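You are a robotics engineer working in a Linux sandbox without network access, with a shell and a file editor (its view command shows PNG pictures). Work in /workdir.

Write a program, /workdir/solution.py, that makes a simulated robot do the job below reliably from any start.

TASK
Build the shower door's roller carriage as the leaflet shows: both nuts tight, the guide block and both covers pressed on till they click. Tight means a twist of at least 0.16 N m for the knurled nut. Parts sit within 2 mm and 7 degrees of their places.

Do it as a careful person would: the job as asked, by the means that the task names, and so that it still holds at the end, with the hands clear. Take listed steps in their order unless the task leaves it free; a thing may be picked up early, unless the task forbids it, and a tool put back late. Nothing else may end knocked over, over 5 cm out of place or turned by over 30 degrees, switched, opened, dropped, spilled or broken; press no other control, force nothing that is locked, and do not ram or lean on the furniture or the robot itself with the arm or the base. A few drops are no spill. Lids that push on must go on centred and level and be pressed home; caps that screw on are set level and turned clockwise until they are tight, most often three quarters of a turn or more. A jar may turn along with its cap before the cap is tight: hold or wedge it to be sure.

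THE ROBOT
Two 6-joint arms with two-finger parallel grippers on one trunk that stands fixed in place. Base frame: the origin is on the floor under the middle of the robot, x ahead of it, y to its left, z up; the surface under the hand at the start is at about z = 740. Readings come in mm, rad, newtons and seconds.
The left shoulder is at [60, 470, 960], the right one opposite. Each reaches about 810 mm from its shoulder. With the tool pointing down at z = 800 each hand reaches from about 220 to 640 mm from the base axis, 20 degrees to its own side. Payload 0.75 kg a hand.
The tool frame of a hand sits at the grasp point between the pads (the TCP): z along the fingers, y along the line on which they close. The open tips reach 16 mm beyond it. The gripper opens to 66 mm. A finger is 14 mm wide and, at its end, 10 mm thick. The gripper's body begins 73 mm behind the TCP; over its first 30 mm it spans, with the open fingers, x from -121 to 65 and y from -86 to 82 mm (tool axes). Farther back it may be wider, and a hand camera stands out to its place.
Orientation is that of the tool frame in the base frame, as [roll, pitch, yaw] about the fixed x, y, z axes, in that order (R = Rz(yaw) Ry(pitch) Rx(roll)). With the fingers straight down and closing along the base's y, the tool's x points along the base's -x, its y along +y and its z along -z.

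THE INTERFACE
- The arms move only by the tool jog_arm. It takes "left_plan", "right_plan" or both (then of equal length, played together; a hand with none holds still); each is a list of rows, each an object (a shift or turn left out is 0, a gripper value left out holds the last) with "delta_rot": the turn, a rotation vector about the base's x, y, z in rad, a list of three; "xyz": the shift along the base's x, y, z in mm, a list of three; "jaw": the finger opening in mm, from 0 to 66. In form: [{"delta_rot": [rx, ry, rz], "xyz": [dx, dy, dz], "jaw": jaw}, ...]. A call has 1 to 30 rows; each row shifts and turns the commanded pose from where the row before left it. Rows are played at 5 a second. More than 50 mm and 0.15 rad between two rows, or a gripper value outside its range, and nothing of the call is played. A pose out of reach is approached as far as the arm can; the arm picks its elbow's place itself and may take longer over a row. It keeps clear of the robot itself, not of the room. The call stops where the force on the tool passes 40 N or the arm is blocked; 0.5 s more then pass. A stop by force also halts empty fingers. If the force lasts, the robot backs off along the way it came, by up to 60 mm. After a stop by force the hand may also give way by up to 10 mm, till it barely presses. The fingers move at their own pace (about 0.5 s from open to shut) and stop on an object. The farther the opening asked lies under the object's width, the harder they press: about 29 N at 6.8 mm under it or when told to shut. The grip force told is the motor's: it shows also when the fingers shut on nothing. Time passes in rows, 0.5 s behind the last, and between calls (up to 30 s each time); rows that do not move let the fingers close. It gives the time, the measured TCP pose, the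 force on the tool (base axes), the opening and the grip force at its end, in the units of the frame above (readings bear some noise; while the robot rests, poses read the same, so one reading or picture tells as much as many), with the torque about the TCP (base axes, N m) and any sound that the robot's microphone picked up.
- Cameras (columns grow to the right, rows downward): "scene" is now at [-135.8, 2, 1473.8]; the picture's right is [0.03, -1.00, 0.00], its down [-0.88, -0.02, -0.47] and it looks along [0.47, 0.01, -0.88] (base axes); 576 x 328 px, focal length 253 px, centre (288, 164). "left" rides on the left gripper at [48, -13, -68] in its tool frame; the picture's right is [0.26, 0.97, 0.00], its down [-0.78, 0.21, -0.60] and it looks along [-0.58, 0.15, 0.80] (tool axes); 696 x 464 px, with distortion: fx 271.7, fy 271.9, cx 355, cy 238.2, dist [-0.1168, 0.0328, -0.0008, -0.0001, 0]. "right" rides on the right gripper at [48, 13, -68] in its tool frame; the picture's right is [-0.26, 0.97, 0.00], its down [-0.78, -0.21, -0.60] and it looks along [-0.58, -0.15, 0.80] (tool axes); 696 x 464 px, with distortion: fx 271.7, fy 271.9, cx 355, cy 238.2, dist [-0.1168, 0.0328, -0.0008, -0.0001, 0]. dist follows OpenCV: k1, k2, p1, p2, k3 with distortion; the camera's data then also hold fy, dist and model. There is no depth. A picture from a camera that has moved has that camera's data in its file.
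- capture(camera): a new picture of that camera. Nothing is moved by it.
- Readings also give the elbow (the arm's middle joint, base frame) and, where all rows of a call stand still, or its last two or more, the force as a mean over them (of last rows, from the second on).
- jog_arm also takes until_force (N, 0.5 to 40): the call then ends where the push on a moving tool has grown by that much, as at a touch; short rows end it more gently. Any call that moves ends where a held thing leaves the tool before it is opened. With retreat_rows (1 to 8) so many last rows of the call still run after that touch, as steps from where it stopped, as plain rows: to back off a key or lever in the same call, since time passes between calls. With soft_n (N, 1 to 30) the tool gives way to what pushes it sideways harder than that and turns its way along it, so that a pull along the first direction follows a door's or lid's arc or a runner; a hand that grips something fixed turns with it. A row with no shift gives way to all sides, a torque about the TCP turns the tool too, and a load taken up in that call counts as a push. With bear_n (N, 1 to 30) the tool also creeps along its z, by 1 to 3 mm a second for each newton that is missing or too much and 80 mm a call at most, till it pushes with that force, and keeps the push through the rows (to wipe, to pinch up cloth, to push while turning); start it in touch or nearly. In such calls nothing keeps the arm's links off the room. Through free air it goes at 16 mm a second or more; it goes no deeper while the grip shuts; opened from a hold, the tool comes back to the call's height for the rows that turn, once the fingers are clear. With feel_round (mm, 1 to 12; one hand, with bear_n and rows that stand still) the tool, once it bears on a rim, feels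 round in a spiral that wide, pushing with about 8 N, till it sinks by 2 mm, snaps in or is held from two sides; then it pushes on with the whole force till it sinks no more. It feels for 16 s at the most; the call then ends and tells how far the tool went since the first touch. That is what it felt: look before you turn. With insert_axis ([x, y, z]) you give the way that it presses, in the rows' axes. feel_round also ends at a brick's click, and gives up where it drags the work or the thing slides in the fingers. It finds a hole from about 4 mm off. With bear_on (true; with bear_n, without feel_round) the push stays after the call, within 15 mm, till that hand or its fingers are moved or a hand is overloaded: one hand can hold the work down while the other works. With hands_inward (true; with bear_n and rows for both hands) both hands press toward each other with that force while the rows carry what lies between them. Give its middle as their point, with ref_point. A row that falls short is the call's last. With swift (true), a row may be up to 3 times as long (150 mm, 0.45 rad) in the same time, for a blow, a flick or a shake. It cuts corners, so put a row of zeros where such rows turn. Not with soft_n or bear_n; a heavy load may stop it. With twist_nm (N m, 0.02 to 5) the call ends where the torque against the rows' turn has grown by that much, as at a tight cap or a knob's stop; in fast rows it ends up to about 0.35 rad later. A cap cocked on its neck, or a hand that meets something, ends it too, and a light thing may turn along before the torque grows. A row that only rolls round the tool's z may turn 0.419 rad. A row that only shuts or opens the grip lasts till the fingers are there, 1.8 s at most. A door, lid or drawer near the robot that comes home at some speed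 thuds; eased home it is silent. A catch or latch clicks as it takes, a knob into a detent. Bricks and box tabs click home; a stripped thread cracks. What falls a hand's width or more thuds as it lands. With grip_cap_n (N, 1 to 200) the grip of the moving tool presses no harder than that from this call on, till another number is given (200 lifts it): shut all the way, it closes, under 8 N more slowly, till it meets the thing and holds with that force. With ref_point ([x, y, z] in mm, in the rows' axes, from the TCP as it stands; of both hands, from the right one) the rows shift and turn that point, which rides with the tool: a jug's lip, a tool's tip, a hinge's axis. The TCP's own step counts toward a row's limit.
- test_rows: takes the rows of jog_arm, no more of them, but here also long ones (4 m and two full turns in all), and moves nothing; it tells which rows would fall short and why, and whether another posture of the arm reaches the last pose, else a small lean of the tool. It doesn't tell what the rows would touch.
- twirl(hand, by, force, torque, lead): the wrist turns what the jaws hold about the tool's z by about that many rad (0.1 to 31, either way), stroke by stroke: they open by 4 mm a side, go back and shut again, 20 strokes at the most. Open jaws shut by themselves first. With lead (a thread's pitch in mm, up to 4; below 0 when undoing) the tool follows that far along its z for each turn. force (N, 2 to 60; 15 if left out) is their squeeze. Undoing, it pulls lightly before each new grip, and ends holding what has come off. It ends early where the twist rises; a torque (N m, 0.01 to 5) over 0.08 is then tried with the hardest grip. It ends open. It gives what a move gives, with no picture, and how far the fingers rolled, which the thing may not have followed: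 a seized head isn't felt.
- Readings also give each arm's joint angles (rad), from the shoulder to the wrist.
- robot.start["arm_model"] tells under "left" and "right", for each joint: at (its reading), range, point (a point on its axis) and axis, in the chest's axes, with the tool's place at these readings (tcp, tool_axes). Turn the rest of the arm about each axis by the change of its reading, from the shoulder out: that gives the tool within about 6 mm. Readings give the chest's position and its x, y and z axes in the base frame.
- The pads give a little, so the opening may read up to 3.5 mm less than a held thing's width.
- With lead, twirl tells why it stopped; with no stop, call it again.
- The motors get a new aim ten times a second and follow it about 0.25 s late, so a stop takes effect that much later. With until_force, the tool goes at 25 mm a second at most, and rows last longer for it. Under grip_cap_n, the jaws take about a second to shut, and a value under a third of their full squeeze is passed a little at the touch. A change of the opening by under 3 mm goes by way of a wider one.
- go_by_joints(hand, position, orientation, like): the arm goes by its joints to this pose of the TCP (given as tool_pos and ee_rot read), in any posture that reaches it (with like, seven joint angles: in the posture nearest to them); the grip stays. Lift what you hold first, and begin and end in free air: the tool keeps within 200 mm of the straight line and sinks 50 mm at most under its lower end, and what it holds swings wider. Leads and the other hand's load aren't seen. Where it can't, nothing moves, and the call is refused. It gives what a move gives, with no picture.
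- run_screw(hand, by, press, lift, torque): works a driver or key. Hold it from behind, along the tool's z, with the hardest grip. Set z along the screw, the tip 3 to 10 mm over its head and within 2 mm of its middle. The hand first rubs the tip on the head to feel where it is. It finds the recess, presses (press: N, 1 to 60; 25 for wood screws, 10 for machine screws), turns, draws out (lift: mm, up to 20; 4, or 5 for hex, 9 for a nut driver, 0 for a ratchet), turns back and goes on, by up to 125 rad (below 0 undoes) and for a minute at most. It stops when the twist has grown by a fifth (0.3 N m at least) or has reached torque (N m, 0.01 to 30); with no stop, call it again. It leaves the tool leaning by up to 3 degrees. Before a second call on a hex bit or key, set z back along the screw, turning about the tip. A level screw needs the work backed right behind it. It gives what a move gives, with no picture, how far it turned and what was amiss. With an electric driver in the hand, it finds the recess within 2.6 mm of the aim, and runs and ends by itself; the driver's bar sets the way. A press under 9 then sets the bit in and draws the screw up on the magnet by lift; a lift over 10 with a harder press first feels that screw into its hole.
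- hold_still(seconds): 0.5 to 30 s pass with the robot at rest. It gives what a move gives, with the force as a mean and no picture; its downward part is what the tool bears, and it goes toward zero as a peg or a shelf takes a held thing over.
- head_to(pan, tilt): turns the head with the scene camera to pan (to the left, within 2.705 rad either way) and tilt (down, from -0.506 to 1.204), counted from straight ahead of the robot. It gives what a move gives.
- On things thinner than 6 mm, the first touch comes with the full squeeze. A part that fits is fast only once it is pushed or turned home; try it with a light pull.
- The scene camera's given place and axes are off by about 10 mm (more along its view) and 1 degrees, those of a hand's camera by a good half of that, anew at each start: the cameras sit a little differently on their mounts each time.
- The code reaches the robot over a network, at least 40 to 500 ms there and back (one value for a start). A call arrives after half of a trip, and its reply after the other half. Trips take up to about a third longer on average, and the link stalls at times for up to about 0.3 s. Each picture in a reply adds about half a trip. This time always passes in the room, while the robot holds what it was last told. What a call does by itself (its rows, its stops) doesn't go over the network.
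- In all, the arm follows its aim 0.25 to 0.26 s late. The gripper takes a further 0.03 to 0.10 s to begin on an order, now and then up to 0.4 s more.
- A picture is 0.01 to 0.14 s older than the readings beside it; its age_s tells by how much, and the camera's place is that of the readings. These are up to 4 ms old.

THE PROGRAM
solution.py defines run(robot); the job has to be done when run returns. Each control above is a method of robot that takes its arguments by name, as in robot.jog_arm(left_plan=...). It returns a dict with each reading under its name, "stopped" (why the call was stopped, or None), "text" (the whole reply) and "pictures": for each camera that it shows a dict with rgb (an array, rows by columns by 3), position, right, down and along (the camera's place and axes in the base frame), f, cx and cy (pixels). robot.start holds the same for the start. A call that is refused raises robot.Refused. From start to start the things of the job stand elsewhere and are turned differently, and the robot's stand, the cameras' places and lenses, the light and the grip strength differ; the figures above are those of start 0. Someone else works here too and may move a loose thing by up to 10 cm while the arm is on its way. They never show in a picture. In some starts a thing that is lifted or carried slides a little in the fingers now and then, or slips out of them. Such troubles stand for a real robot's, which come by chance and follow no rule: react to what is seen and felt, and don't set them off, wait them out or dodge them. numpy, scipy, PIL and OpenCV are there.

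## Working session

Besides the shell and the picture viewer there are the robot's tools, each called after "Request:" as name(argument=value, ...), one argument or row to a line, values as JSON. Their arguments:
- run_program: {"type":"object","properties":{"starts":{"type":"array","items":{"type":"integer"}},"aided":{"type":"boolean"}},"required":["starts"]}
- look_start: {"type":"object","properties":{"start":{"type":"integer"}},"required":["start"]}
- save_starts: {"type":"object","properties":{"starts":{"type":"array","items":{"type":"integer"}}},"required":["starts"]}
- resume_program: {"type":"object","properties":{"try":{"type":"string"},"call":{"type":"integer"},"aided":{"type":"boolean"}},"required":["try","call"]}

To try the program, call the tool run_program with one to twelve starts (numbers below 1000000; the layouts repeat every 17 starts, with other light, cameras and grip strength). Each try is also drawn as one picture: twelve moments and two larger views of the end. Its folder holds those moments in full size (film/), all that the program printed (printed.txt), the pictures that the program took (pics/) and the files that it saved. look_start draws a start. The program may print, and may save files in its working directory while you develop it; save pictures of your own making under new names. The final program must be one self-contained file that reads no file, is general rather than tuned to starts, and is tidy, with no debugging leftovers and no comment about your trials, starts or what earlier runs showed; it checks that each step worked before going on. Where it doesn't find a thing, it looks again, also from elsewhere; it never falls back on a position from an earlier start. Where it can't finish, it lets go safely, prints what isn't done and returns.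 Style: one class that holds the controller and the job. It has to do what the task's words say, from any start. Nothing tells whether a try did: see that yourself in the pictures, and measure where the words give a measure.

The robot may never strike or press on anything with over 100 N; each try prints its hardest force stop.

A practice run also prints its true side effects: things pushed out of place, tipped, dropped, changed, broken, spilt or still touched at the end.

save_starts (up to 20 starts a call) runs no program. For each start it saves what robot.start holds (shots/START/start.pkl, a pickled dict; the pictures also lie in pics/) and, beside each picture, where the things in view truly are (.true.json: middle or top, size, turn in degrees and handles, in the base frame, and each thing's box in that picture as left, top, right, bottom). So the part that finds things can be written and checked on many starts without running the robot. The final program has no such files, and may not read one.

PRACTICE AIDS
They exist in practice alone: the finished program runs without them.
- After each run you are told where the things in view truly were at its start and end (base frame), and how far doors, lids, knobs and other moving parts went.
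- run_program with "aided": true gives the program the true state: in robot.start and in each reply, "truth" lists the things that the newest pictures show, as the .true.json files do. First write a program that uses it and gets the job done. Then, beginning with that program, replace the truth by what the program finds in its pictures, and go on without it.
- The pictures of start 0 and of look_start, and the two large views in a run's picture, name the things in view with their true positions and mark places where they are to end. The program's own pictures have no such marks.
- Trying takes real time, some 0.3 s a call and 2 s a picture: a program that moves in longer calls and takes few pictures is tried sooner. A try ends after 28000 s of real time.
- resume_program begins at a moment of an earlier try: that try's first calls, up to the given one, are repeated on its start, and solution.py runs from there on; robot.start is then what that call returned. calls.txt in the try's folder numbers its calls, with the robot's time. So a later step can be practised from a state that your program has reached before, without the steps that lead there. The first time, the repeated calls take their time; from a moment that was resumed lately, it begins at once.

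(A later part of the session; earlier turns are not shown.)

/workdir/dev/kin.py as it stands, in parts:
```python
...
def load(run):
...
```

```bash
cd /workdir/dev; sed -n 1,330p p3_job.py
```

```text
class Unfinished(Exception):
    """A step that could not be done."""


class CarriageBuilder:
    """Drives both arms and builds the carriage."""

    def __init__(self, robot):
        self.robot = robot
        self.arms = [SimpleNamespace(hand=hand, mount=drawn_mount(hand), model=np.zeros(15),
                                     sag=SAG.copy(), adrift=True, held=None) for hand in HANDS]
        self.take_readings(robot.start)
        for arm in self.arms:
            arm.command = arm.read
            arm.told_mount = np.linalg.inv(arm.read) @ camera_pose(robot.start["pictures"][arm.hand])
        self.plate = None
        self.front = None
        self.loose = []
        self.fitted = []
        self.sightings = []

    # ------------------------------------------------------------ the arms' model

    def take_readings(self, reply):
        self.reply = reply
        for arm in self.arms:
            axes = Rotation.from_euler("xyz", reply[f"{arm.hand}_ee_rot"]).as_matrix()
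            arm.read = pose_of(reply[f"{arm.hand}_tool_pos"], axes)
            arm.q = inverse(arm.hand, arm.read)
            arm.opening = reply[f"{arm.hand}_width"]

    def tool(self, arm, q=None, model=None):
        """The true pose of the tool at these joint readings."""
        q, model = arm.q if q is None else q, arm.model if model is None else model
        return nudged(forward(arm.hand, q + model[:6]), model[6:9])

    def camera(self, arm, q, model=None):
        model = arm.model if model is None else model
        return self.tool(arm, q, model) @ nudged(np.eye(4), model[9:]) @ arm.mount

    def joints(self, arm, pose):
        """The joint readings at which the tool truly has this pose."""
        return inverse(arm.hand, nudged(pose, -arm.model[6:9])) - arm.model[:6]

    def reaches(self, arm, pose, limit=REACH):
        q = self.joints(arm, pose)
        stretch = np.linalg.norm(wrist_of(arm.hand, nudged(pose, -arm.model[6:9])))
        return (240.0 < stretch < limit and q[1] < 1.15 and q[2] > 0.4 and abs(q[3]) < 1.2
                and 0.3 < q[4] < 2.1 and abs(q[5]) < 2.85)

    def within_reach(self, arm, pose, limit=REACH - 4.0):
        """The pose, drawn level towards the shoulder as far as the arm needs."""
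        wrist = wrist_of(arm.hand, nudged(pose, -arm.model[6:9]))
        out = np.hypot(*wrist[:2])
        room = np.clip(out, 200.0, np.sqrt(limit ** 2 - wrist[2] ** 2))
        return nudged(pose, np.r_[wrist[:2] * (room / out - 1), 0.0])

    def outward(self, arm, pose):
        return heading(pose[:3, 3] - SHOULDER[arm.hand])

    # ------------------------------------------------------------ moving

    def commanded(self, arm):
        return inverse(arm.hand, arm.command)

    def play(self, arm, commands, jaw=None, rest=3):
        """Sends the arm through these commanded joint angles and lets it rest for some rows.

        Tells whether it was stopped on the way.
        """
        rows = []
        for command in commands + commands[-1:] * rest:
            pose = forward(arm.hand, command)
            step = difference(pose, arm.command)
            count = int(max(np.linalg.norm(step[:3]) / 48.0, np.linalg.norm(step[3:]) / 0.145)) + 1
            rows += [{"xyz": list(step[:3] / count), "delta_rot": list(step[3:] / count)}] * count
            arm.command = pose
        if jaw is not None:
            rows = [dict(row, jaw=float(np.clip(jaw, 0.0, OPEN))) for row in rows]
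        for first in range(0, len(rows), 30):
            self.take_readings(self.robot.jog_arm(**{f"{arm.hand}_plan": rows[first:first + 30]}))
            if self.reply["stopped"]:
                arm.command, arm.adrift = arm.read, True
                return True
        return False

    def anchor(self, arm):
        """Sets the command to where the arm is, if it is not known exactly. Needs free air."""
        if arm.adrift:
            pose, angles = arm.read, self.reply[f"{arm.hand}_joint angles"]
            try:
                self.take_readings(self.robot.go_by_joints(
                    hand=arm.hand, position=list(pose[:3, 3]), like=angles,
                    orientation=list(Rotation.from_matrix(pose[:3, :3]).as_euler("xyz"))))
            except self.robot.Refused:
                return
            arm.command, arm.adrift = pose, False

    def follow(self, arm, poses, jaw=None, pace=40.0, free=True):
        """Moves the tool along straight lines, leading each joint by what its friction takes."""
        command, at, commands = self.commanded(arm), arm.q, []
        start, origin = self.tool(arm), arm.q
        run = np.zeros(6)
        for pose in poses:
            goal = self.joints(arm, pose)
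            step = difference(pose, start)
            count = int(max(np.linalg.norm(step[:3]) / pace, np.abs(goal - origin).max() / 0.12,
                            np.linalg.norm(step[3:]) / 0.12)) + 1
            for share in np.arange(1, count + 1) / count:
                axes = self.tool(arm, origin + share * (goal - origin))[:3, :3]
                q = self.joints(arm, pose_of(start[:3, 3] + share * step[:3], axes))
                moving = np.abs(q - at) > JOINT_STEP
                lead = arm.sag + np.sign(q - at) * FRICTION
                if not commands:
                    commands.append(np.where(moving, self.edge_of_slip(arm, q > at), command))
                run = np.where(moving, np.where(run * (q - at) > 0, run, 0.0) + q - at, run)
                command, at = np.where(moving, q + lead, command), np.where(moving, q, at)
                commands.append(command)
            start, origin = pose, goal
        stopped = self.play(arm, commands, jaw)
        if free and not stopped:
            arm.sag += 0.5 * np.where(np.abs(run) > 0.015, np.clip(at - arm.q, -0.03, 0.03), 0.0)
        return stopped

    def edge_of_slip(self, arm, rising, share=0.75):
        """The commands at which the joints are just about to turn up or down."""
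        command, rest = self.commanded(arm), arm.q + arm.sag
        return np.where(rising, np.maximum(command, rest + share * FRICTION),
                        np.minimum(command, rest - share * FRICTION))

    def settle(self, arm, pose, sideways=0.7, upright=1.0, tries=6):
        """Corrects the joints until the tool is this near to the pose, sideways and in height."""
        goal = self.joints(arm, pose)
        for _ in range(tries):
            off = difference(self.tool(arm), pose)
            if np.hypot(*off[:2]) < sideways and abs(off[2]) < upright and np.linalg.norm(off[3:]) < 0.015:
                return True
            miss = goal - arm.q
            command = self.edge_of_slip(arm, miss > 0) + 0.9 * miss
            self.play(arm, [np.where(np.abs(miss) > JOINT_STEP, command, self.commanded(arm))])
        return False

    def travel(self, arm, pose, height, jaw=None):
        """Goes up to this height of the TCP, across, and down to the pose."""
        for other in self.arms:
            if other is not arm:
                self.park(other)
        here = self.tool(arm)
        if min(here[0, 3], pose[0, 3]) < SLAB_FRONT + 65.0:
            height = max(height, SLAB_TOP + 36.0)
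        if here[2, 3] > 830.0:
            self.anchor(arm)
        way = [self.within_reach(arm, nudged(end, UP * (height - end[2, 3])))
               for end in (here, pose) if end[2, 3] < height - 3.0]
        return self.follow(arm, way + [pose], jaw)

    def park(self, arm):
        rest = pose_of((340.0, np.sign(SHOULDER[arm.hand][1]) * 420.0, 1000.0), pointing_down(0.0))
        here = self.tool(arm)
        if distance(here, rest) > 40.0 or here[2, 3] < 960.0:
            if here[2, 3] > 830.0:
                self.anchor(arm)
            above = self.within_reach(arm, nudged(here, UP * max(0.0, 880.0 - here[2, 3])))
            self.follow(arm, [above, rest])

    def set_jaw(self, arm, opening):
        self.play(arm, [self.commanded(arm)], opening, rest=2)

    # ------------------------------------------------------------ seeing

    def look(self, arm):
        picture = self.robot.capture(camera=arm.hand)["pictures"][arm.hand]
        view = SimpleNamespace(
            arm=arm, opening=arm.opening, image=np.float32(picture["rgb"]), dist=picture["dist"],
            q=inverse(arm.hand, camera_pose(picture) @ np.linalg.inv(arm.told_mount)),
            focal=np.array([picture["f"], picture["fy"]]), centre=np.array([picture["cx"], picture["cy"]]))
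        return self.prepare(view)

    def prepare(self, view):
        """Gives a view its pose, masks the fingers in it and evens out its brightness."""
        view.pose = view.arm.mount
        view.free = np.pad(np.ones(np.array(view.image.shape[:2]) - 6, np.float32), 3)
        for hull in FINGER_HULLS:
            for side in (-1, 1):
                mask_out(view, finger_points(hull, view.opening, side))
        view.pose = self.camera(view.arm, view.q)
        wood = wood_colour(view)
        view.image, view.wood = view.image * (150.0 / wood.mean()), wood * (150.0 / wood.mean())
        return view

    def measure_mount(self, arm, views):
        """Finds where the camera truly sits on the hand from the fingers' edges."""
        doubt = np.array([6.0, 6.0, 6.0, 0.008, 0.008, 0.008])
        bare = [SimpleNamespace(**{**vars(view), "pose": arm.mount, "free": np.ones_like(view.free)})
                for view in views]
        steps = np.arange(-18.0, 18.1, 1.5)
        shifts = grid(steps, steps, steps).reshape(-1, 3)
        scores = sum(shift_scores(view, finger_outline(view.opening), np.eye(4), shifts, True)
                     for view in bare)
        start = pose_of(shifts[scores.argmax()])
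        information, pull = np.diag(doubt ** -2.0), np.zeros(6)
        for view in bare:
            fit = fit_outline(view, lambda eye: finger_outline(view.opening), np.eye(4), doubt,
                              (6, 4, 2, 2), start, rising=True)
            if fit.match > 0.5:
                information += fit.information
                pull += fit.information @ difference(fit.pose, np.eye(4))
        arm.mount = np.linalg.inv(nudged(np.eye(4), np.linalg.solve(information, pull))) @ arm.mount

    def viewpoint(self, arm, target, yaw, lean, away):
        """A tool pose from which the camera sees the target above the fingertips."""
        camera = pose_of(rotation=pointing_down(yaw, lean)) @ arm.mount
        seen = apply(camera, away * np.array([0.0, -0.34, 0.94]))
        return self.within_reach(arm, pose_of(target - seen, pointing_down(yaw, lean)))

    def fit_plate(self, view, guess, rough):
        """The plate near the guess, the right way round, or None. Rough allows for a poor model."""
        fitted = [(part.kind, part.place, PARTS[part.kind].seat) for part in self.fitted]
        outline = plate_outline(fitted, peg=not rough and not fitted)
        doubt = (10.0, 10.0, 10.0, 0.06, 0.06, 0.1) if rough else (3.0, 3.0, 0.7, 0.003, 0.003, 0.05)
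        fit = fit_outline(view, outline, guess, doubt, (8, 6, 4, 2.5, 2, 2))
        return fit if fit.seen > (0.3 if rough else 0.12) and fit.match > 0.45 else None

    def search_plate(self, view, rough):
        """The plate anywhere in the view, with its peg on the side where it shows best."""
        for guess in find_plate(view):
            fit = self.fit_plate(view, guess, rough)
            if fit:
                ways = [fit.pose, fit.pose @ pose_of(rotation=rot_z(np.pi))]
                mark = part_outline("block") if self.fitted else peg_outline
                spot = pose_of((*PEG, PLATE_TOP)) if self.fitted else np.eye(4)
                matches = [fit_outline(view, mark, way @ spot, [0.3] * 3 + [0.001] * 3, (1.5,)).match
                           for way in ways]
                fit.pose, fit.sure = ways[np.argmax(matches)], abs(matches[0] - matches[1])
                return fit
        return None

    # ------------------------------------------------------------ calibration and survey

    def add_sighting(self, view, fit, thing):
        """Keeps a fit, in the camera's own axes, for the calibration."""
        information = fit.information.copy()
        if thing.kind != "plate":
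            information[3:], information[:, 3:] = 0.0, 0.0
        ray = fit.pose[:3, 3] - view.pose[:3, 3]
        floor = np.diag([0.7, 0.7, 0.7, 0.018, 0.018, 0.004] if thing.kind == "plate" else [0.3] * 6) ** 2
        floor[:3, :3] += np.outer(ray, ray) * (0.003 if thing.kind == "plate" else 0.02) ** 2
        information = information @ np.linalg.inv(np.eye(6) + floor @ information)
        axes = np.kron(np.eye(2), view.pose[:3, :3])
        self.sightings.append(SimpleNamespace(
            arm=view.arm, q=view.q, thing=thing, pose=np.linalg.inv(view.pose) @ fit.pose,
            information=axes.T @ information @ axes))

    def calibrate(self):
        """Fits both arms' models and the things' places to all sightings."""
        things = list({id(seen.thing): seen.thing for seen in self.sightings}.values())
        column = {id(arm): 15 * i for i, arm in enumerate(self.arms)}
        column.update({id(thing): 30 + 3 * i for i, thing in enumerate(things)})
        prior = np.r_[MODEL_DOUBT, MODEL_DOUBT, np.tile((100.0, 100.0, 1.0), len(things))] ** -2.0
        for scale in (40.0, 15.0, 6.0, 3.0, 3.0, 3.0):
            normal = np.diag(prior)
            pull = -prior * np.r_[self.arms[0].model, self.arms[1].model, np.zeros(3 * len(things))]
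            for seen in self.sightings:
                arm, first = seen.arm, column[id(seen.thing)]
                camera = self.camera(arm, seen.q)
                pose = camera @ seen.pose
                slope = np.zeros((6, len(prior)))
                for i, step in enumerate(1e-3 * np.diag(MODEL_DOUBT)):
                    moved = self.camera(arm, seen.q, arm.model + step) @ seen.pose
                    slope[:, column[id(arm)] + i] = difference(moved, pose) / step[i]
                slope[(0, 1, 5), (first, first + 1, first + 2)] = -1.0
                miss = difference(seen.thing.pose, pose)
                miss[5] = wrap(miss[5], np.pi)
                axes = np.kron(np.eye(2), camera[:3, :3])
                weight = axes @ seen.information @ axes.T
                seen.miss = np.sqrt(abs(miss @ weight @ miss))
                weight /= 1 + (seen.miss / scale) ** 2
                normal += slope.T @ weight @ slope
                pull += slope.T @ weight @ miss
            step = np.linalg.solve(normal, pull)
            for arm in self.arms:
                arm.model = arm.model + step[column[id(arm)]:][:15]
            for thing in things:
                x, y, yaw = step[column[id(thing)]:][:3]
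                thing.pose = nudged(thing.pose, (x, y, 0.0, 0.0, 0.0, yaw))

    def sweep(self, arm, spots, yaw=0.0, height=930.0):
        """Views of this arm's half of the table."""
        side = np.sign(SHOULDER[arm.hand][1])
        for i, (x, y, lean) in enumerate(spots):
            pose = self.within_reach(arm, pose_of((x, side * y, height), pointing_down(side * yaw, lean)))
            self.travel(arm, pose, min(height, 880.0), jaw=(OPEN, 25.0, OPEN)[min(i, 2)])
            yield self.look(arm)

    def study_plate(self, arm):
        """Looks at the plate from several sides, which shows how the arm's readings are off."""
        views, count = [], 0
        for yaw, lean, away in ((-1.7, 0.0, 220.0), (-0.9, 0.0, 190.0), (-0.3, -0.25, 200.0),
                                (0.3, 0.25, 200.0), (0.9, 0.0, 190.0), (1.7, 0.0, 220.0),
                                (0.5, 0.0, 260.0), (-0.5, 0.1, 260.0)):
            yaw += self.outward(arm, self.plate.pose)
            self.travel(arm, self.viewpoint(arm, self.plate.pose[:3, 3], yaw, lean, away), 850.0, OPEN)
            views.append(self.look(arm))
            fit = self.search_plate(views[-1], rough=True)
            if fit and distance(fit.pose, self.plate.pose) < 70.0:
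                self.plate.votes += fit.sure * np.sign(fit.pose[:3, 0] @ self.plate.pose[:3, 0])
                self.add_sighting(views[-1], fit, self.plate)
                self.calibrate()
                count += 1
            if count >= 5 and len(views) >= 6:
                break
        return views

    def note_parts(self, view):
        """Adds the parts that show in a view to the list of loose parts; gives (fit, part) pairs."""
        noted = []
        for fit in find_parts(view):
            if self.off_plate(fit.pose[:3, 3]) < 0.0:
                continue
            part = next((part for part in self.loose
                         if part.kind == fit.kind and distance(part.pose, fit.pose) < 25.0), None)
            if part is None:
                part = SimpleNamespace(kind=fit.kind, pose=level(fit.pose), evidence=0.0)
                self.loose.append(part)
            part.evidence += (fit.match - 0.4) * 250.0 / np.linalg.norm(fit.pose[:3, 3] - view.pose[:3, 3])
            noted.append((fit, part))
        return noted
```

```bash
cd /workdir/dev; sed -n 330,600p p3_job.py
```

```text
    def off_plate(self, points):
        """How far these points lie outside the plate, seen from above."""
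        local = apply(np.linalg.inv(self.plate.pose), points)
        return (np.abs(local[..., :2]) - PLATE_HALF).max(-1)

    def survey(self):
        """Calibrates the cameras and the arms, and finds the plate and the parts."""
        views = []
        for arm in self.arms:
            own = list(self.sweep(arm, SURVEY))
            self.measure_mount(arm, own)
            views += [self.prepare(view) for view in own]
        fits = [fit for fit in (self.search_plate(view, rough=True) for view in views) if fit]
        if not fits:
            raise Unfinished("the plate was not found")
        best = max(fits, key=lambda fit: fit.seen * fit.match)
        self.plate = SimpleNamespace(kind="plate", pose=level(best.pose), votes=0.0)
        near_views = [view for arm in self.arms[::-1] for view in self.study_plate(arm)]
        if self.plate.votes < 0:
            self.plate.pose = self.plate.pose @ pose_of(rotation=rot_z(np.pi))
        self.map_parts(views, near_views)
        self.front = min(part.pose[0, 3] for part in self.loose + [self.plate]
                         if part is self.plate or part.evidence > 0.5) + 10.0
        self.front = max(self.front, SLAB_FRONT + 90.0)

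    def map_parts(self, views, near_views):
        """Finds the parts in the views, and calibrates on them too."""
        for view in views:
            view.pose = self.camera(view.arm, view.q)
            for fit, part in self.note_parts(view):
                self.add_sighting(view, fit, part)
        self.calibrate()
        for reach in (8.0, 3.2):
            self.sightings = [seen for seen in self.sightings if seen.thing is self.plate]
            for view in views + near_views:
                view.pose = self.camera(view.arm, view.q)
                for part in self.loose:
                    if part.evidence > 0.35 and distance(part.pose, view.pose) < 260.0:
                        fit = fit_part(view, part.kind, part.pose, reach, sink=3.0)
                        if fit.seen > 0.7 and fit.match > 0.55 and looks_like(view, part.kind, fit.pose):
                            self.add_sighting(view, fit, part)
            self.calibrate()

    # ------------------------------------------------------------ planning

    def on_plate(self, place, height):
        return self.plate.pose @ pose_of((*place, height))

    def obstacles(self, ignore=None):
        """What stands on the table, as rows of x, y, radius and top height."""
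        posts = [(place, 5.0, AXLE_TOP) for place in AXLES] + [(PEG, 6.0, PEG_TOP)]
        posts += [(part.place, extent(part.kind), PARTS[part.kind].seat + PARTS[part.kind].height)
                  for part in self.fitted]
        rows = [(*self.on_plate(place, 0.0)[:2, 3], radius, top) for place, radius, top in posts
                if place != ignore]
        rows += [(*part.pose[:2, 3], extent(part.kind), PARTS[part.kind].height)
                 for part in self.loose if part is not ignore and part.evidence > 0.35]
        return np.array(rows)

    def clearance(self, points, obstacles):
        """The least gap between these points and the obstacles, the plate or the slab."""
        height = points[:, 2] - TABLE
        beside = np.linalg.norm(points[:, None, :2] - obstacles[:, :2], axis=-1) - obstacles[:, 2]
        slab = np.max([points[:, 0] - SLAB_FRONT, SLAB_LOW - points[:, 2], points[:, 2] - SLAB_TOP], axis=0)
        return min(np.maximum(beside, height[:, None] - obstacles[:, 3]).min(), slab.min(),
                   np.maximum(self.off_plate(points), height - PLATE_TOP + 6.0).min())

    def gap_for(self, kind):
        """How far the fingers open to go round a part."""
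        return min(OPEN, 2 * PARTS[kind].radius + 16.0)

    def grasp_pose(self, kind, pose, yaw, lean):
        """The tool's pose when it holds a part that stands at this pose."""
        axes = pointing_down(yaw, lean)
        tips = PARTS[kind].tips + 5.0 * abs(np.sin(lean))
        across = 1.0 if kind == "nut" else PAD_MIDDLE
        return pose_of(pose[:3, 3] + tips * UP - axes @ (across, 0.0, TIP), axes)

    def best_grasp(self, arm, kind, pose, lean, ignore, tool_at=None):
        """The yaw at which the hand best gets at a part standing at this pose, or None.

        tool_at gives the tool's pose for a yaw, if it is not that of a plain grasp.
        """
        outward = self.outward(arm, pose)
        yaws = (heading(pose[:, 0]) + np.arange(4) * np.pi / 2 if kind == "block"
                else outward + np.arange(-12, 12) * np.pi / 12)
        points, wide = hand_points(self.gap_for(kind)), hand_points(OPEN)
        obstacles, options = self.obstacles(ignore), []
        for yaw in yaws:
            tool = tool_at(yaw) if tool_at else self.grasp_pose(kind, pose, yaw, lean)
            if self.reaches(arm, tool, REACH - 3.0):
                gap = min(self.clearance(apply(tool, points), obstacles),
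                          self.clearance(apply(drawn_back(tool, 30.0), wide), obstacles),
                          apply(tool, BODY)[:, 2].min() - TABLE - 5.0)
                score = min(gap, 5.0) + 0.3 * min(gap, 14.0) - 0.8 * abs(wrap(yaw - outward))
                if pose[2, 3] > TABLE + 5.0:
                    score += 2.0 * abs(np.sin(yaw - heading(self.plate.pose[:, 0])))
                options.append(SimpleNamespace(arm=arm, yaw=yaw, lean=lean, gap=gap, score=score))
        return max(options, key=lambda option: option.score, default=None)

    def plan_relay(self, part, takers):
        """How to move a part to a free spot that one of the takers reaches upright."""
        obstacles, radius = self.obstacles(part), extent(part.kind)
        spots = grid(np.arange(self.front, 530.0, 12.0), np.arange(-300.0, 301.0, 12.0), [TABLE]).reshape(-1, 3)
        room = np.minimum((np.linalg.norm(spots[:, None, :2] - obstacles[:, :2], axis=-1)
                           - obstacles[:, 2]).min(1), self.off_plate(spots)) - radius
        out = {arm.hand: np.linalg.norm(spots[:, :2] - SHOULDER[arm.hand][:2], axis=1) for arm in self.arms}
        spare = REACH - 15.0 - np.min([out[arm.hand] for arm in takers], axis=0)
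        plans = []
        for arm in self.arms:
            for lean in LEANS:
                grasp = self.best_grasp(arm, part.kind, part.pose, lean, part)
                usable = ((room > 15.0) & (spare > 0.0)
                          & (out[arm.hand] < REACH - 12.0 + 185.0 * abs(np.sin(lean))))
                if grasp is None or not usable.any():
                    continue
                merit = (0.2 * np.minimum(room, 45.0) + 0.05 * np.minimum(spare, 30.0)
                         - 0.008 * np.linalg.norm(spots - part.pose[:3, 3], axis=1))
                for index in sorted(np.flatnonzero(usable), key=lambda i: -merit[i])[:3]:
                    yaw = self.outward(arm, pose_of(spots[index])) + (2.5 if lean < 0 else 0.0)
                    spot = pose_of(spots[index], rot_z(yaw))
                    put = self.best_grasp(arm, part.kind, spot, lean, part)
                    if put:
                        score = min(grasp.score, put.score) + merit[index] - 8.0 * abs(lean)
                        plans.append(SimpleNamespace(grasp=grasp, spot=spot, score=score))
        return max(plans, key=lambda plan: plan.score, default=None)

    # ------------------------------------------------------------ picking up and putting down

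    def spot_part(self, view, part, reach):
        """Measures a loose part near its known place; tells whether it is there."""
        fit = fit_part(view, part.kind, part.pose, reach, sink=0.7)
        if fit.seen < 0.45 or fit.match < 0.45 or not looks_like(view, part.kind, fit.pose):
            return False
        part.pose = level(fit.pose, fit.pose[2, 3])
        return True

    def pick(self, part, grasp):
        """Takes a loose part and lifts it; tells whether the hand holds it."""
        arm, kind = grasp.arm, part.kind

        def tool_at(height):
            yaw = grasp.yaw
            if kind == "block":
                yaw += wrap(heading(part.pose[:, 0]) - yaw, np.pi / 2)
            return drawn_back(self.grasp_pose(kind, part.pose, yaw, grasp.lean), height)

        above = PARTS[kind].height - PARTS[kind].tips
        self.travel(arm, self.within_reach(arm, tool_at(above + 24.0)), CRUISE, OPEN)
        if not self.spot_part(self.look(arm), part, 8.8):
            part.evidence = 0.0
            return False
        self.follow(arm, [tool_at(above + 5.0)], self.gap_for(kind), pace=12.0)
        self.settle(arm, tool_at(above + 5.0), 1.5, 3.0, tries=3)
        self.follow(arm, [tool_at(0.5)], pace=6.0)
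        there = self.spot_part(self.look(arm), part, 3.2)
        if there:
            self.settle(arm, tool_at(0.0), 0.9, 0.8)
            self.set_jaw(arm, 2 * PARTS[kind].radius - 10.0)
            arm.held = SimpleNamespace(kind=kind, pose=np.linalg.inv(self.tool(arm)) @ part.pose)
        if not there or not self.holds(arm):
            self.let_go(arm, kind)
            return False
        self.loose = [other for other in self.loose if other is not part]
        self.follow(arm, [self.within_reach(arm, tool_at(30.0))], pace=12.0)
        return self.holds(arm)

    def holds(self, arm):
        return arm.held is not None and -5.0 < arm.opening - 2 * PARTS[arm.held.kind].radius < 2.5

    def let_go(self, arm, kind, rise=40.0):
        """Opens the fingers and lifts them clear."""
        arm.held = None
        self.set_jaw(arm, self.gap_for(kind))
        self.follow(arm, [self.within_reach(arm, drawn_back(self.tool(arm), rise), REACH)], pace=12.0)

    def measure_held(self, view):
        """Measures how the part sits in the fingers and masks it in the view; tells whether it shows."""
        held, tool = view.arm.held, self.tool(view.arm, view.q)
        local = SimpleNamespace(**{**vars(view), "pose": np.linalg.inv(tool) @ view.pose})
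        outline, guess = part_outline(held.kind), held.pose.copy()
        guess[1, 3] = 0.0
        steps = np.arange(-4.0, 4.1, 0.5)
        shifts = grid(steps, [-0.5, 0.0, 0.5], steps).reshape(-1, 3)
        scores = shift_scores(local, outline(apply(np.linalg.inv(guess), local.pose[:3, 3])), guess, shifts)
        start = nudged(guess, shifts[np.argmax(scores * (1 - 0.01 * np.linalg.norm(shifts, axis=1)))])
        doubt = (2.0, 0.5, 1.5, 0.005, 0.02, 0.02)
        fit = fit_outline(local, outline, guess, doubt, (4, 3, 2, 2), start)
        if fit.match > 0.4:
            held.pose = fit.pose
        rims = [circle((0, 0), extent(held.kind) + 1.5, z, 12)[:, :3] for z in (-1.0, PARTS[held.kind].height)]
        mask_out(view, apply(tool @ held.pose, np.vstack(rims)))
        return fit.match > 0.4

    def carrying(self, arm, pose, yaw):
        """The tool's pose, turned to about this yaw, that puts the held part at this pose."""
        grip = np.linalg.inv(arm.held.pose)
        spin = yaw + np.pi / 2 - heading((pose @ grip)[:, 1])
        if arm.held.kind == "block":
            spin -= wrap(spin, np.pi / 2)
        return pose @ pose_of(rotation=rot_z(spin)) @ grip

    def carry(self, arm, tool):
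        """Carries the held part to this tool pose, just high enough to clear what lies between."""
        here = self.tool(arm)
        hang = here[2, 3] - (here @ arm.held.pose)[2, 3]
        way = np.linspace(here[:3, 3], tool[:3, 3], 40)
        height = AXLE_TOP if self.off_plate(way).min() < 50.0 else PARTS["block"].height
        self.travel(arm, tool, TABLE + height + 12.0 + hang)
        return self.holds(arm)

    def relay(self, part, plan):
        """Moves a part to the planned spot; tells whether it is now there."""
        arm, kind, lean = plan.grasp.arm, part.kind, plan.grasp.lean
        if not self.pick(part, plan.grasp):
            return False
        put = self.best_grasp(arm, kind, plan.spot, lean, None)

        def tool_at(height):
            return self.carrying(arm, nudged(plan.spot, height * UP), put.yaw)

        if not self.carry(arm, self.within_reach(arm, tool_at(30.0))):
            return False
        self.measure_held(self.look(arm))
        self.follow(arm, [tool_at(5.0)], pace=12.0)
        self.settle(arm, tool_at(5.0), 2.0, 2.0, tries=2)
        self.follow(arm, [tool_at(-1.5)], pace=4.0, free=False)
        part.pose = level(self.tool(arm) @ arm.held.pose)
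        self.loose.append(part)
        self.let_go(arm, kind)
        return True

    # ------------------------------------------------------------ fitting

    def find_place(self, arm, place, yaw, height):
        """Looks past the held part at the plate; gives the pose of the place on it, or None."""
        kind = arm.held.kind
        ahead = rot_z(yaw)[:, 0] * (14.0 + 0.9 * PARTS[kind].radius)
        tool = self.carrying(arm, nudged(self.on_plate(place, height), ahead), yaw)
        if not self.carry(arm, self.within_reach(arm, tool)):
            return None
        view = self.look(arm)
        self.measure_held(view)
        fit = self.fit_plate(view, self.plate.pose, rough=False)
        if fit is None:
            return None
        self.plate.pose = level(fit.pose)
        return level(fit.pose @ pose_of((*place, 0.0)), (fit.pose @ (*place, 0.0, 1.0))[2])

    def foot_height(self, arm, target):
        return (self.tool(arm) @ arm.held.pose)[2, 3] - target[2, 3]

    def pushing(self, arm, tool, force):
        """The command at which the tool at this pose pushes down with this force."""
        q = self.joints(arm, tool)
        torque = jacobian(arm.hand, q)[2] * -1e-3
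        return q + arm.sag + np.clip(torque / 0.05, -1, 1) * FRICTION + force * torque / STIFFNESS
```

```bash
cd /workdir/dev; cat mk.py dbg.py dbgc.py e3.py off.py
```

```text
import sys,base64,re
src=''.join(open('/workdir/dev/'+f).read() for f in('p1_geom.py','p2_vision.py','p3_job.py'))
if len(sys.argv)>1:
    src+=open('/workdir/dev/dbg.py').read()
    st='None'
    if len(sys.argv)>2: st=repr((int(re.findall(r'state_(\d+)',sys.argv[2])[0]),base64.b64encode(open(sys.argv[2],'rb').read()).decode()))
    src+='\nSTATE='+st+'\n'+open('/workdir/dev/dbgc.py').read()+open('/workdir/dev/'+sys.argv[1]).read()
compile(src,'s','exec'); open('/workdir/solution.py','w').write(src); print(len(src.splitlines()),'lines')


# ================================================================ DEBUG WRAPPER
import pickle, time, base64, traceback, copy
np.set_printoptions(precision=2, suppress=True, linewidth=200)


class Spy:
    def __init__(s, robot):
        s.r = robot; s.start = robot.start; s.Refused = robot.Refused; s.log = []; s.n = 0; s.truth = robot.start.get('truth'); s.tag = ''
    def __getattr__(s, name):
        def call(**k):
            o = getattr(s.r, name)(**k); s.n += 1
            if o.get('truth'): s.truth = o['truth']
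            d = {a: b for a, b in o.items() if a != 'pictures'}; d.update(n=s.n, call=name, args=k, tag=s.tag); s.log.append(d)
            if o.get('stopped'): print(f'[{s.n}] STOPPED', o['stopped'])
            for l in o['text'].splitlines():
                if 'sound' in l.lower() or 'heard' in l.lower() or 'short' in l.lower(): print(f'[{s.n}]', l[:200])
            return o
        return call


def overlay(v, items, name, zoom=2):
    im = cv2.resize(np.clip(v.image[..., ::-1], 0, 255).astype(np.uint8), None, fx=zoom, fy=zoom, interpolation=cv2.INTER_CUBIC)
    for outline, pose, col in items:
        P = apply(pose, outline(apply(np.linalg.inv(pose), v.pose[:3, 3]))[:, :3])
        if len(P):
            for u in project(v, P)[shows(v, P)]: cv2.circle(im, tuple(np.round((u + .5) * zoom - .5).astype(int)), 1, col, -1)
    cv2.imwrite(name + '.jpg', im, [1, 88])


def checkpoint(b, label=''):
    d = {k: v for k, v in vars(b).items() if k != 'robot'}; d['reply'] = {k: v for k, v in b.reply.items() if k != 'pictures'}
    pickle.dump(d, open(f'state_{b.robot.n}.pkl', 'wb')); print(f'[{b.robot.n}] checkpoint {label}')


def near_truth(b, kind, pose):
    T = [t for t in (b.robot.truth or []) if kind in t['name'].split()]
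    return min(T, key=lambda t: np.linalg.norm(np.array(t['centre'][:2]) - pose[:2, 3])) if T else None


def run(robot):
    spy = Spy(robot)
    if STATE:
        b = Dbg.__new__(Dbg); vars(b).update(pickle.loads(base64.b64decode(STATE[1]))); spy.n = STATE[0]; b.robot = spy
    else: b = Dbg(spy)
    t = time.process_time()
    try:
        main(b)
    except Exception:
        traceback.print_exc(file=__import__('sys').stdout)
    print('calls', spy.n, 'cpu %.0f' % (time.process_time() - t))
    pickle.dump(spy.log, open('log.pkl', 'wb'))
class Dbg(CarriageBuilder):
    def say(s,*a): print(f'[{s.robot.n}]',*a)
    def spot_part(s,view,part,reach):
        old=part.pose; ok=super().spot_part(view,part,reach); f=fit_part(view,part.kind,old,reach,.7)
        s.say('spot',part.kind,ok,'m%.2f s%.2f'%(f.match,f.seen),(part.pose-old)[:3,3],'z %.1f'%(part.pose[2,3]-740),'in tool',(np.linalg.inv(s.tool(view.arm,view.q))@part.pose)[:3,3])
        overlay(view,[(part_outline(part.kind),f.pose,(0,0,255))],f'v{s.robot.n}_spot'); return ok
    def measure_held(s,view):
        free=view.free.copy(); old=view.arm.held.pose; ok=super().measure_held(view); h=view.arm.held
        s.say('held',h.kind,ok,h.pose[:3,3],difference(h.pose,old)*[1,1,1,57,57,57],'w',view.arm.opening)
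        overlay(SimpleNamespace(**{**vars(view),'free':free}),[(part_outline(h.kind),s.tool(view.arm,view.q)@h.pose,(0,0,255))],f'v{s.robot.n}_held'); return ok
    def fit_plate(s,view,guess,rough):
        f=super().fit_plate(view,guess,rough)
        if not rough:
            s.say('plate',None if f is None else ('m%.2f s%.2f'%(f.match,f.seen),difference(f.pose,guess)*[1,1,1,57,57,57]))
            overlay(view,[(plate_outline([(p.kind,p.place,PARTS[p.kind].seat) for p in s.fitted]),f.pose if f else guess,(0,0,255))],f'v{s.robot.n}_plate')
        return f
    def settle(s,arm,pose,*a,**k):
        n=s.robot.n; e0=difference(s.tool(arm),pose)[:3]; ok=super().settle(arm,pose,*a,**k)
        s.say('settle',ok,s.robot.n-n,e0,'->',difference(s.tool(arm),pose)*[1,1,1,57,57,57]); return ok
    def rel(s,kind,place):
        "truth of the part nearest to the place, relative to the true plate"
        P=[t for t in s.robot.truth or [] if 'plate' in t['name']]; t=near_truth(s,kind,s.on_plate(place,0))
        if not P or not t: return None
        T=pose_of((*P[0]['centre'][:2],740),rot_z(np.radians(P[0]['yaw'])))
        return 'true %s foot %.0f tilt %s yaw %s plate %s %s'%(apply(np.linalg.inv(T),t['centre'])[:2]-place,t['foot_top_z'][0]-740,t['tilt'],t['yaw'],P[0]['centre'],P[0]['yaw'])
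def main(b):
    if not STATE: b.survey(); checkpoint(b)
    print('miss',np.percentile([s.miss for s in b.sightings if s.thing.kind!='plate'],[50,90,100]))
    for kind,place in (('block',PEG),('ring',AXLES[0]),('bearing',AXLES[0]),('wheel',AXLES[0])):
        P=PARTS[kind]; seat=b.on_plate(place,P.seat)
        takers=[a for a in b.arms if b.best_grasp(a,kind,seat,0.,place)]
        parts=[p for p in b.loose if p.kind==kind and p.evidence>.5]
        opts=[(p,g) for p in parts for g in [b.best_grasp(a,kind,p.pose,0.,p) for a in takers] if g]
        if not opts:
            p=parts[0]; plan=b.plan_relay(p,takers); b.say('relay',plan.grasp.arm.hand,plan.grasp.lean,plan.grasp.gap,plan.spot[:2,3]); b.say(b.relay(p,plan))
            opts=[(p,g) for g in [b.best_grasp(a,kind,p.pose,0.,p) for a in takers] if g]
        p,g=opts[0]; arm=g.arm; b.say('PICK',kind,arm.hand,'gap %.1f'%g.gap); ok=b.pick(p,g); b.say('picked',ok,arm.opening,b.reply[arm.hand+'_grip_force'])
        if not ok: return
        put=b.best_grasp(arm,kind,seat,0.,place); b.say('gap %.1f'%put.gap)
        target=b.find_place(arm,place,put.yaw,AXLE_TOP+22)
        at=lambda z:b.carrying(arm,nudged(target,z*UP),put.yaw)
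        top=PEG_TOP if kind=='block' else AXLE_TOP
        b.follow(arm,[at(AXLE_TOP+10),at(top+4)],pace=12); b.settle(arm,at(top+4),.5,1.5); checkpoint(b,kind)
        def st(l): b.say(l,'foot %.1f'%b.foot_height(arm,target),((b.tool(arm)@arm.held.pose)[:2,3]-target[:2,3]),'F',b.reply[arm.hand+'_contact_force'],'w',arm.opening,b.rel(kind,place))
        for z in sorted({top-6,max(P.seat+5,min(top-6,29)),P.seat+5,P.seat-4},reverse=True):
            b.follow(arm,[at(z)],pace=4,free=False); st('to %d'%z)
        for F in ((4,8,12,16,20,25) if kind=='block' else (5,)):
            b.play(arm,[b.pushing(arm,at(P.seat),F)]); st('push %d'%F)
        b.follow(arm,[b.tool(arm)],free=False); b.play(arm,[arm.q+arm.sag]); st('relaxed')
        b.let_go(arm,kind,70); b.fitted.append(SimpleNamespace(kind=kind,place=place)); b.fit_plate(b.look(arm),b.plate.pose,False); b.say(b.rel(kind,place)); checkpoint(b,'after '+kind)
"""offline helpers"""
import pickle,glob,json,sys,time
exec(open('/workdir/dev/p1_geom.py').read()+open('/workdir/dev/p2_vision.py').read())
np.set_printoptions(precision=2,suppress=True,linewidth=220)
import kin, vis
FM=pickle.load(open('/workdir/dev/finger.pkl','rb'))[1]
def oldview(rgb,tool,mount,w):
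    img=rgb.astype(np.float32); v=SimpleNamespace(image=img,pose=tool@mount,focal=vis.F,centre=vis.C0,dist=vis.DIST,free=np.pad(np.ones((458,690),np.float32),3))
    for hull in FINGER_HULLS:
        for sd in(-1,1): mask_out(v,apply(tool,finger_points(hull,w,sd)))
    v.wood=wood_colour(v); g=150/v.wood.mean(); v.image*=g; v.wood*=g
    return v
def omount(s,h):
    x=FM[f'{s}{h}']; t,R=vis.nominal(h); return pose_of(t+x[:3],turn(x[3:])@R)
def draw(v,items,zoom=1,tint=True):
    im=np.clip(v.image[...,::-1],0,255).copy()
    if tint: im[v.free<.5]=im[v.free<.5]*.8+[40,0,0]
    im=cv2.resize(im.astype(np.uint8),None,fx=zoom,fy=zoom,interpolation=cv2.INTER_CUBIC if zoom>1 else cv2.INTER_AREA)
    for outline,pose,col in items:
        P=apply(pose,outline(apply(np.linalg.inv(pose),v.pose[:3,3]))[:,:3])
        for u in project(v,P)[shows(v,P)]: cv2.circle(im,tuple(np.round((u+.5)*zoom-.5).astype(int)),1 if zoom>1.5 else 0,col,-1)
    return im
def sheet(ims,n,f='/tmp/a.png'):
    ims=list(ims); ims+=[ims[0]*0]*(-len(ims)%n); cv2.imwrite(f,np.vstack([np.hstack(ims[i:i+n]) for i in range(0,len(ims),n)]))
exec(open('/workdir/dev/p3_job.py').read())
def rd(d,h): return pose_of(d[h+'_tool_pos'],kin.rpy(d[h+'_ee_rot']))
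def gaps(run,s):
    log=pickle.load(open(f'/workdir/runs/{run}/log.pkl','rb')); st=pickle.load(open(f'/workdir/shots/{s}/start.pkl','rb'))
    cmd={h:rd(st,h) for h in HANDS}; out=[]
    for d in log:
        if d['call']!='jog_arm': continue
        for h in HANDS:
            if h+'_plan' in d['args']:
                U=[inverse(h,cmd[h])]
                for r in d['args'][h+'_plan']: cmd[h]=nudged(cmd[h],np.r_[r.get('xyz',[0,0,0]),r.get('delta_rot',[0,0,0])]); U.append(inverse(h,cmd[h]))
                out.append(SimpleNamespace(h=h,n=d['n'],U=np.array(U),q=inverse(h,rd(d,h)),d=d))
    return out
def loadb(run,n=None):
    f=sorted(glob.glob(f'/workdir/runs/{run}/state_*.pkl'),key=lambda f:int(f.split('_')[-1][:-4]))[0] if n is None else f'/workdir/runs/{run}/state_{n}.pkl'
    b=CarriageBuilder.__new__(CarriageBuilder); vars(b).update(pickle.load(open(f,'rb'))); return b
def caps(run):
    log=pickle.load(open(f'/workdir/runs/{run}/log.pkl','rb')); fs=[f for f in sorted(glob.glob(f'/workdir/runs/{run}/pics/*.png'),key=lambda f:int(f.split('/')[-1].split('_')[0])) if not f.split('/')[-1].startswith('000')]
    out={}; last=None; C=[d for d in log if d['call']=='capture']; fs=fs[len(fs)-len(C):]
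    for d in log:
        if d['call']=='capture': out[d['n']]=SimpleNamespace(file=fs[len(out)],hand=d['args']['camera'],read=last,tag=d['tag'],truth=d.get('truth'))
        elif 'left_width' in d: last=d
    return out
def loadview(b,c):
    j=json.load(open(c.file[:-4]+'.json')); j['rgb']=cv2.imread(c.file)[...,::-1]; j['dist']=np.array(j['dist'])
    b.robot=SimpleNamespace(capture=lambda camera:{'pictures':{camera:j}}); arm=b.arms[HANDS.index(c.hand)]
    arm.opening=c.read[c.hand+'_width']; v=b.look(arm); arm.q=v.q; return v
def crop(v,items,centre,half,size=330):
    u=project(v,centre); s=half*272/np.linalg.norm(v.pose[:3,3]-centre); z=size/(2*s)
    M=np.array([[z,0,size/2-z*u[0]],[0,z,size/2-z*u[1]]]); im=cv2.warpAffine(np.clip(v.image[...,::-1],0,255).astype(np.uint8),M,(size,size),flags=cv2.INTER_CUBIC)
    for outline,pose,col in items:
        P=apply(pose,outline(apply(np.linalg.inv(pose),v.pose[:3,3]))[:,:3])
        for p in project(v,P)[shows(v,P)]: cv2.circle(im,tuple(np.round(M@np.r_[p,1]).astype(int)),1,col,-1)
    return im
```

View /workdir/runs/011_start10/film.png

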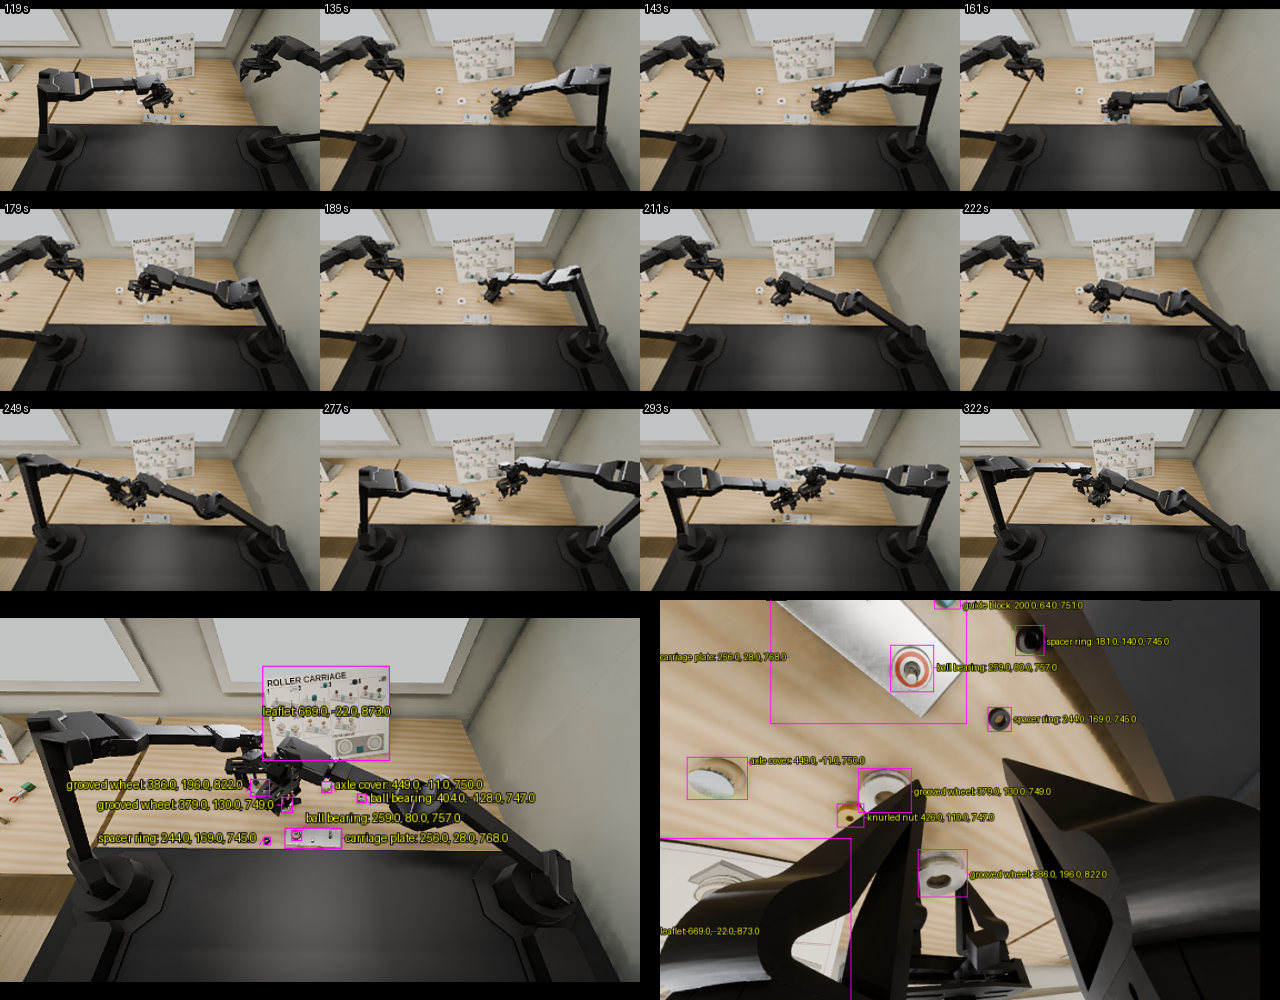

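View /workdir/runs/011_start10/v68_plate.jpg

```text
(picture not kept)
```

```bash
cd /workdir/dev; export OMP_NUM_THREADS=1; cat > /tmp/x.py <<'E'
exec(open('/workdir/dev/off.py').read())
log=pickle.load(open('/workdir/runs/011_start10/log.pkl','rb'))
for d in log:
    if 68<=d['n']<=90 and d['call']!='capture':
        print(d['n'],d['call'],len(d['args'].get('right_plan',[])),np.array(d['right_tool_pos']),np.array(d['right_ee_rot']),np.array(d['right_joint angles']),np.array(d['right_contact_force']),np.array(d['right_moment']), d['right_elbow'])
print([d for d in log if d['n']==81][0]['text'])
print([d for d in log if d['n']==81][0].keys())
print([d for d in log if d['n']==76][0]['truth'])
E
python3 /tmp/x.py
```

```text
Traceback (most recent call last):
  File "/tmp/x.py", line 1, in <module>
    exec(open('/workdir/dev/off.py').read())
    ~~~~^^^^^^^^^^^^^^^^^^^^^^^^^^^^^^^^^^^^
  File "<string>", line 5, in <module>
ModuleNotFoundError: No module named 'kin'
```

```bash
cd /workdir/dev; export OMP_NUM_THREADS=1 PYTHONPATH=/workdir/dev; python3 /tmp/x.py
```

```text
Traceback (most recent call last):
  File "/tmp/x.py", line 1, in <module>
    exec(open('/workdir/dev/off.py').read())
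    ~~~~^^^^^^^^^^^^^^^^^^^^^^^^^^^^^^^^^^^^
  File "<string>", line 3, in <module>
  File "<string>", line 8, in <module>
ModuleNotFoundError: No module named 'cv2'
```

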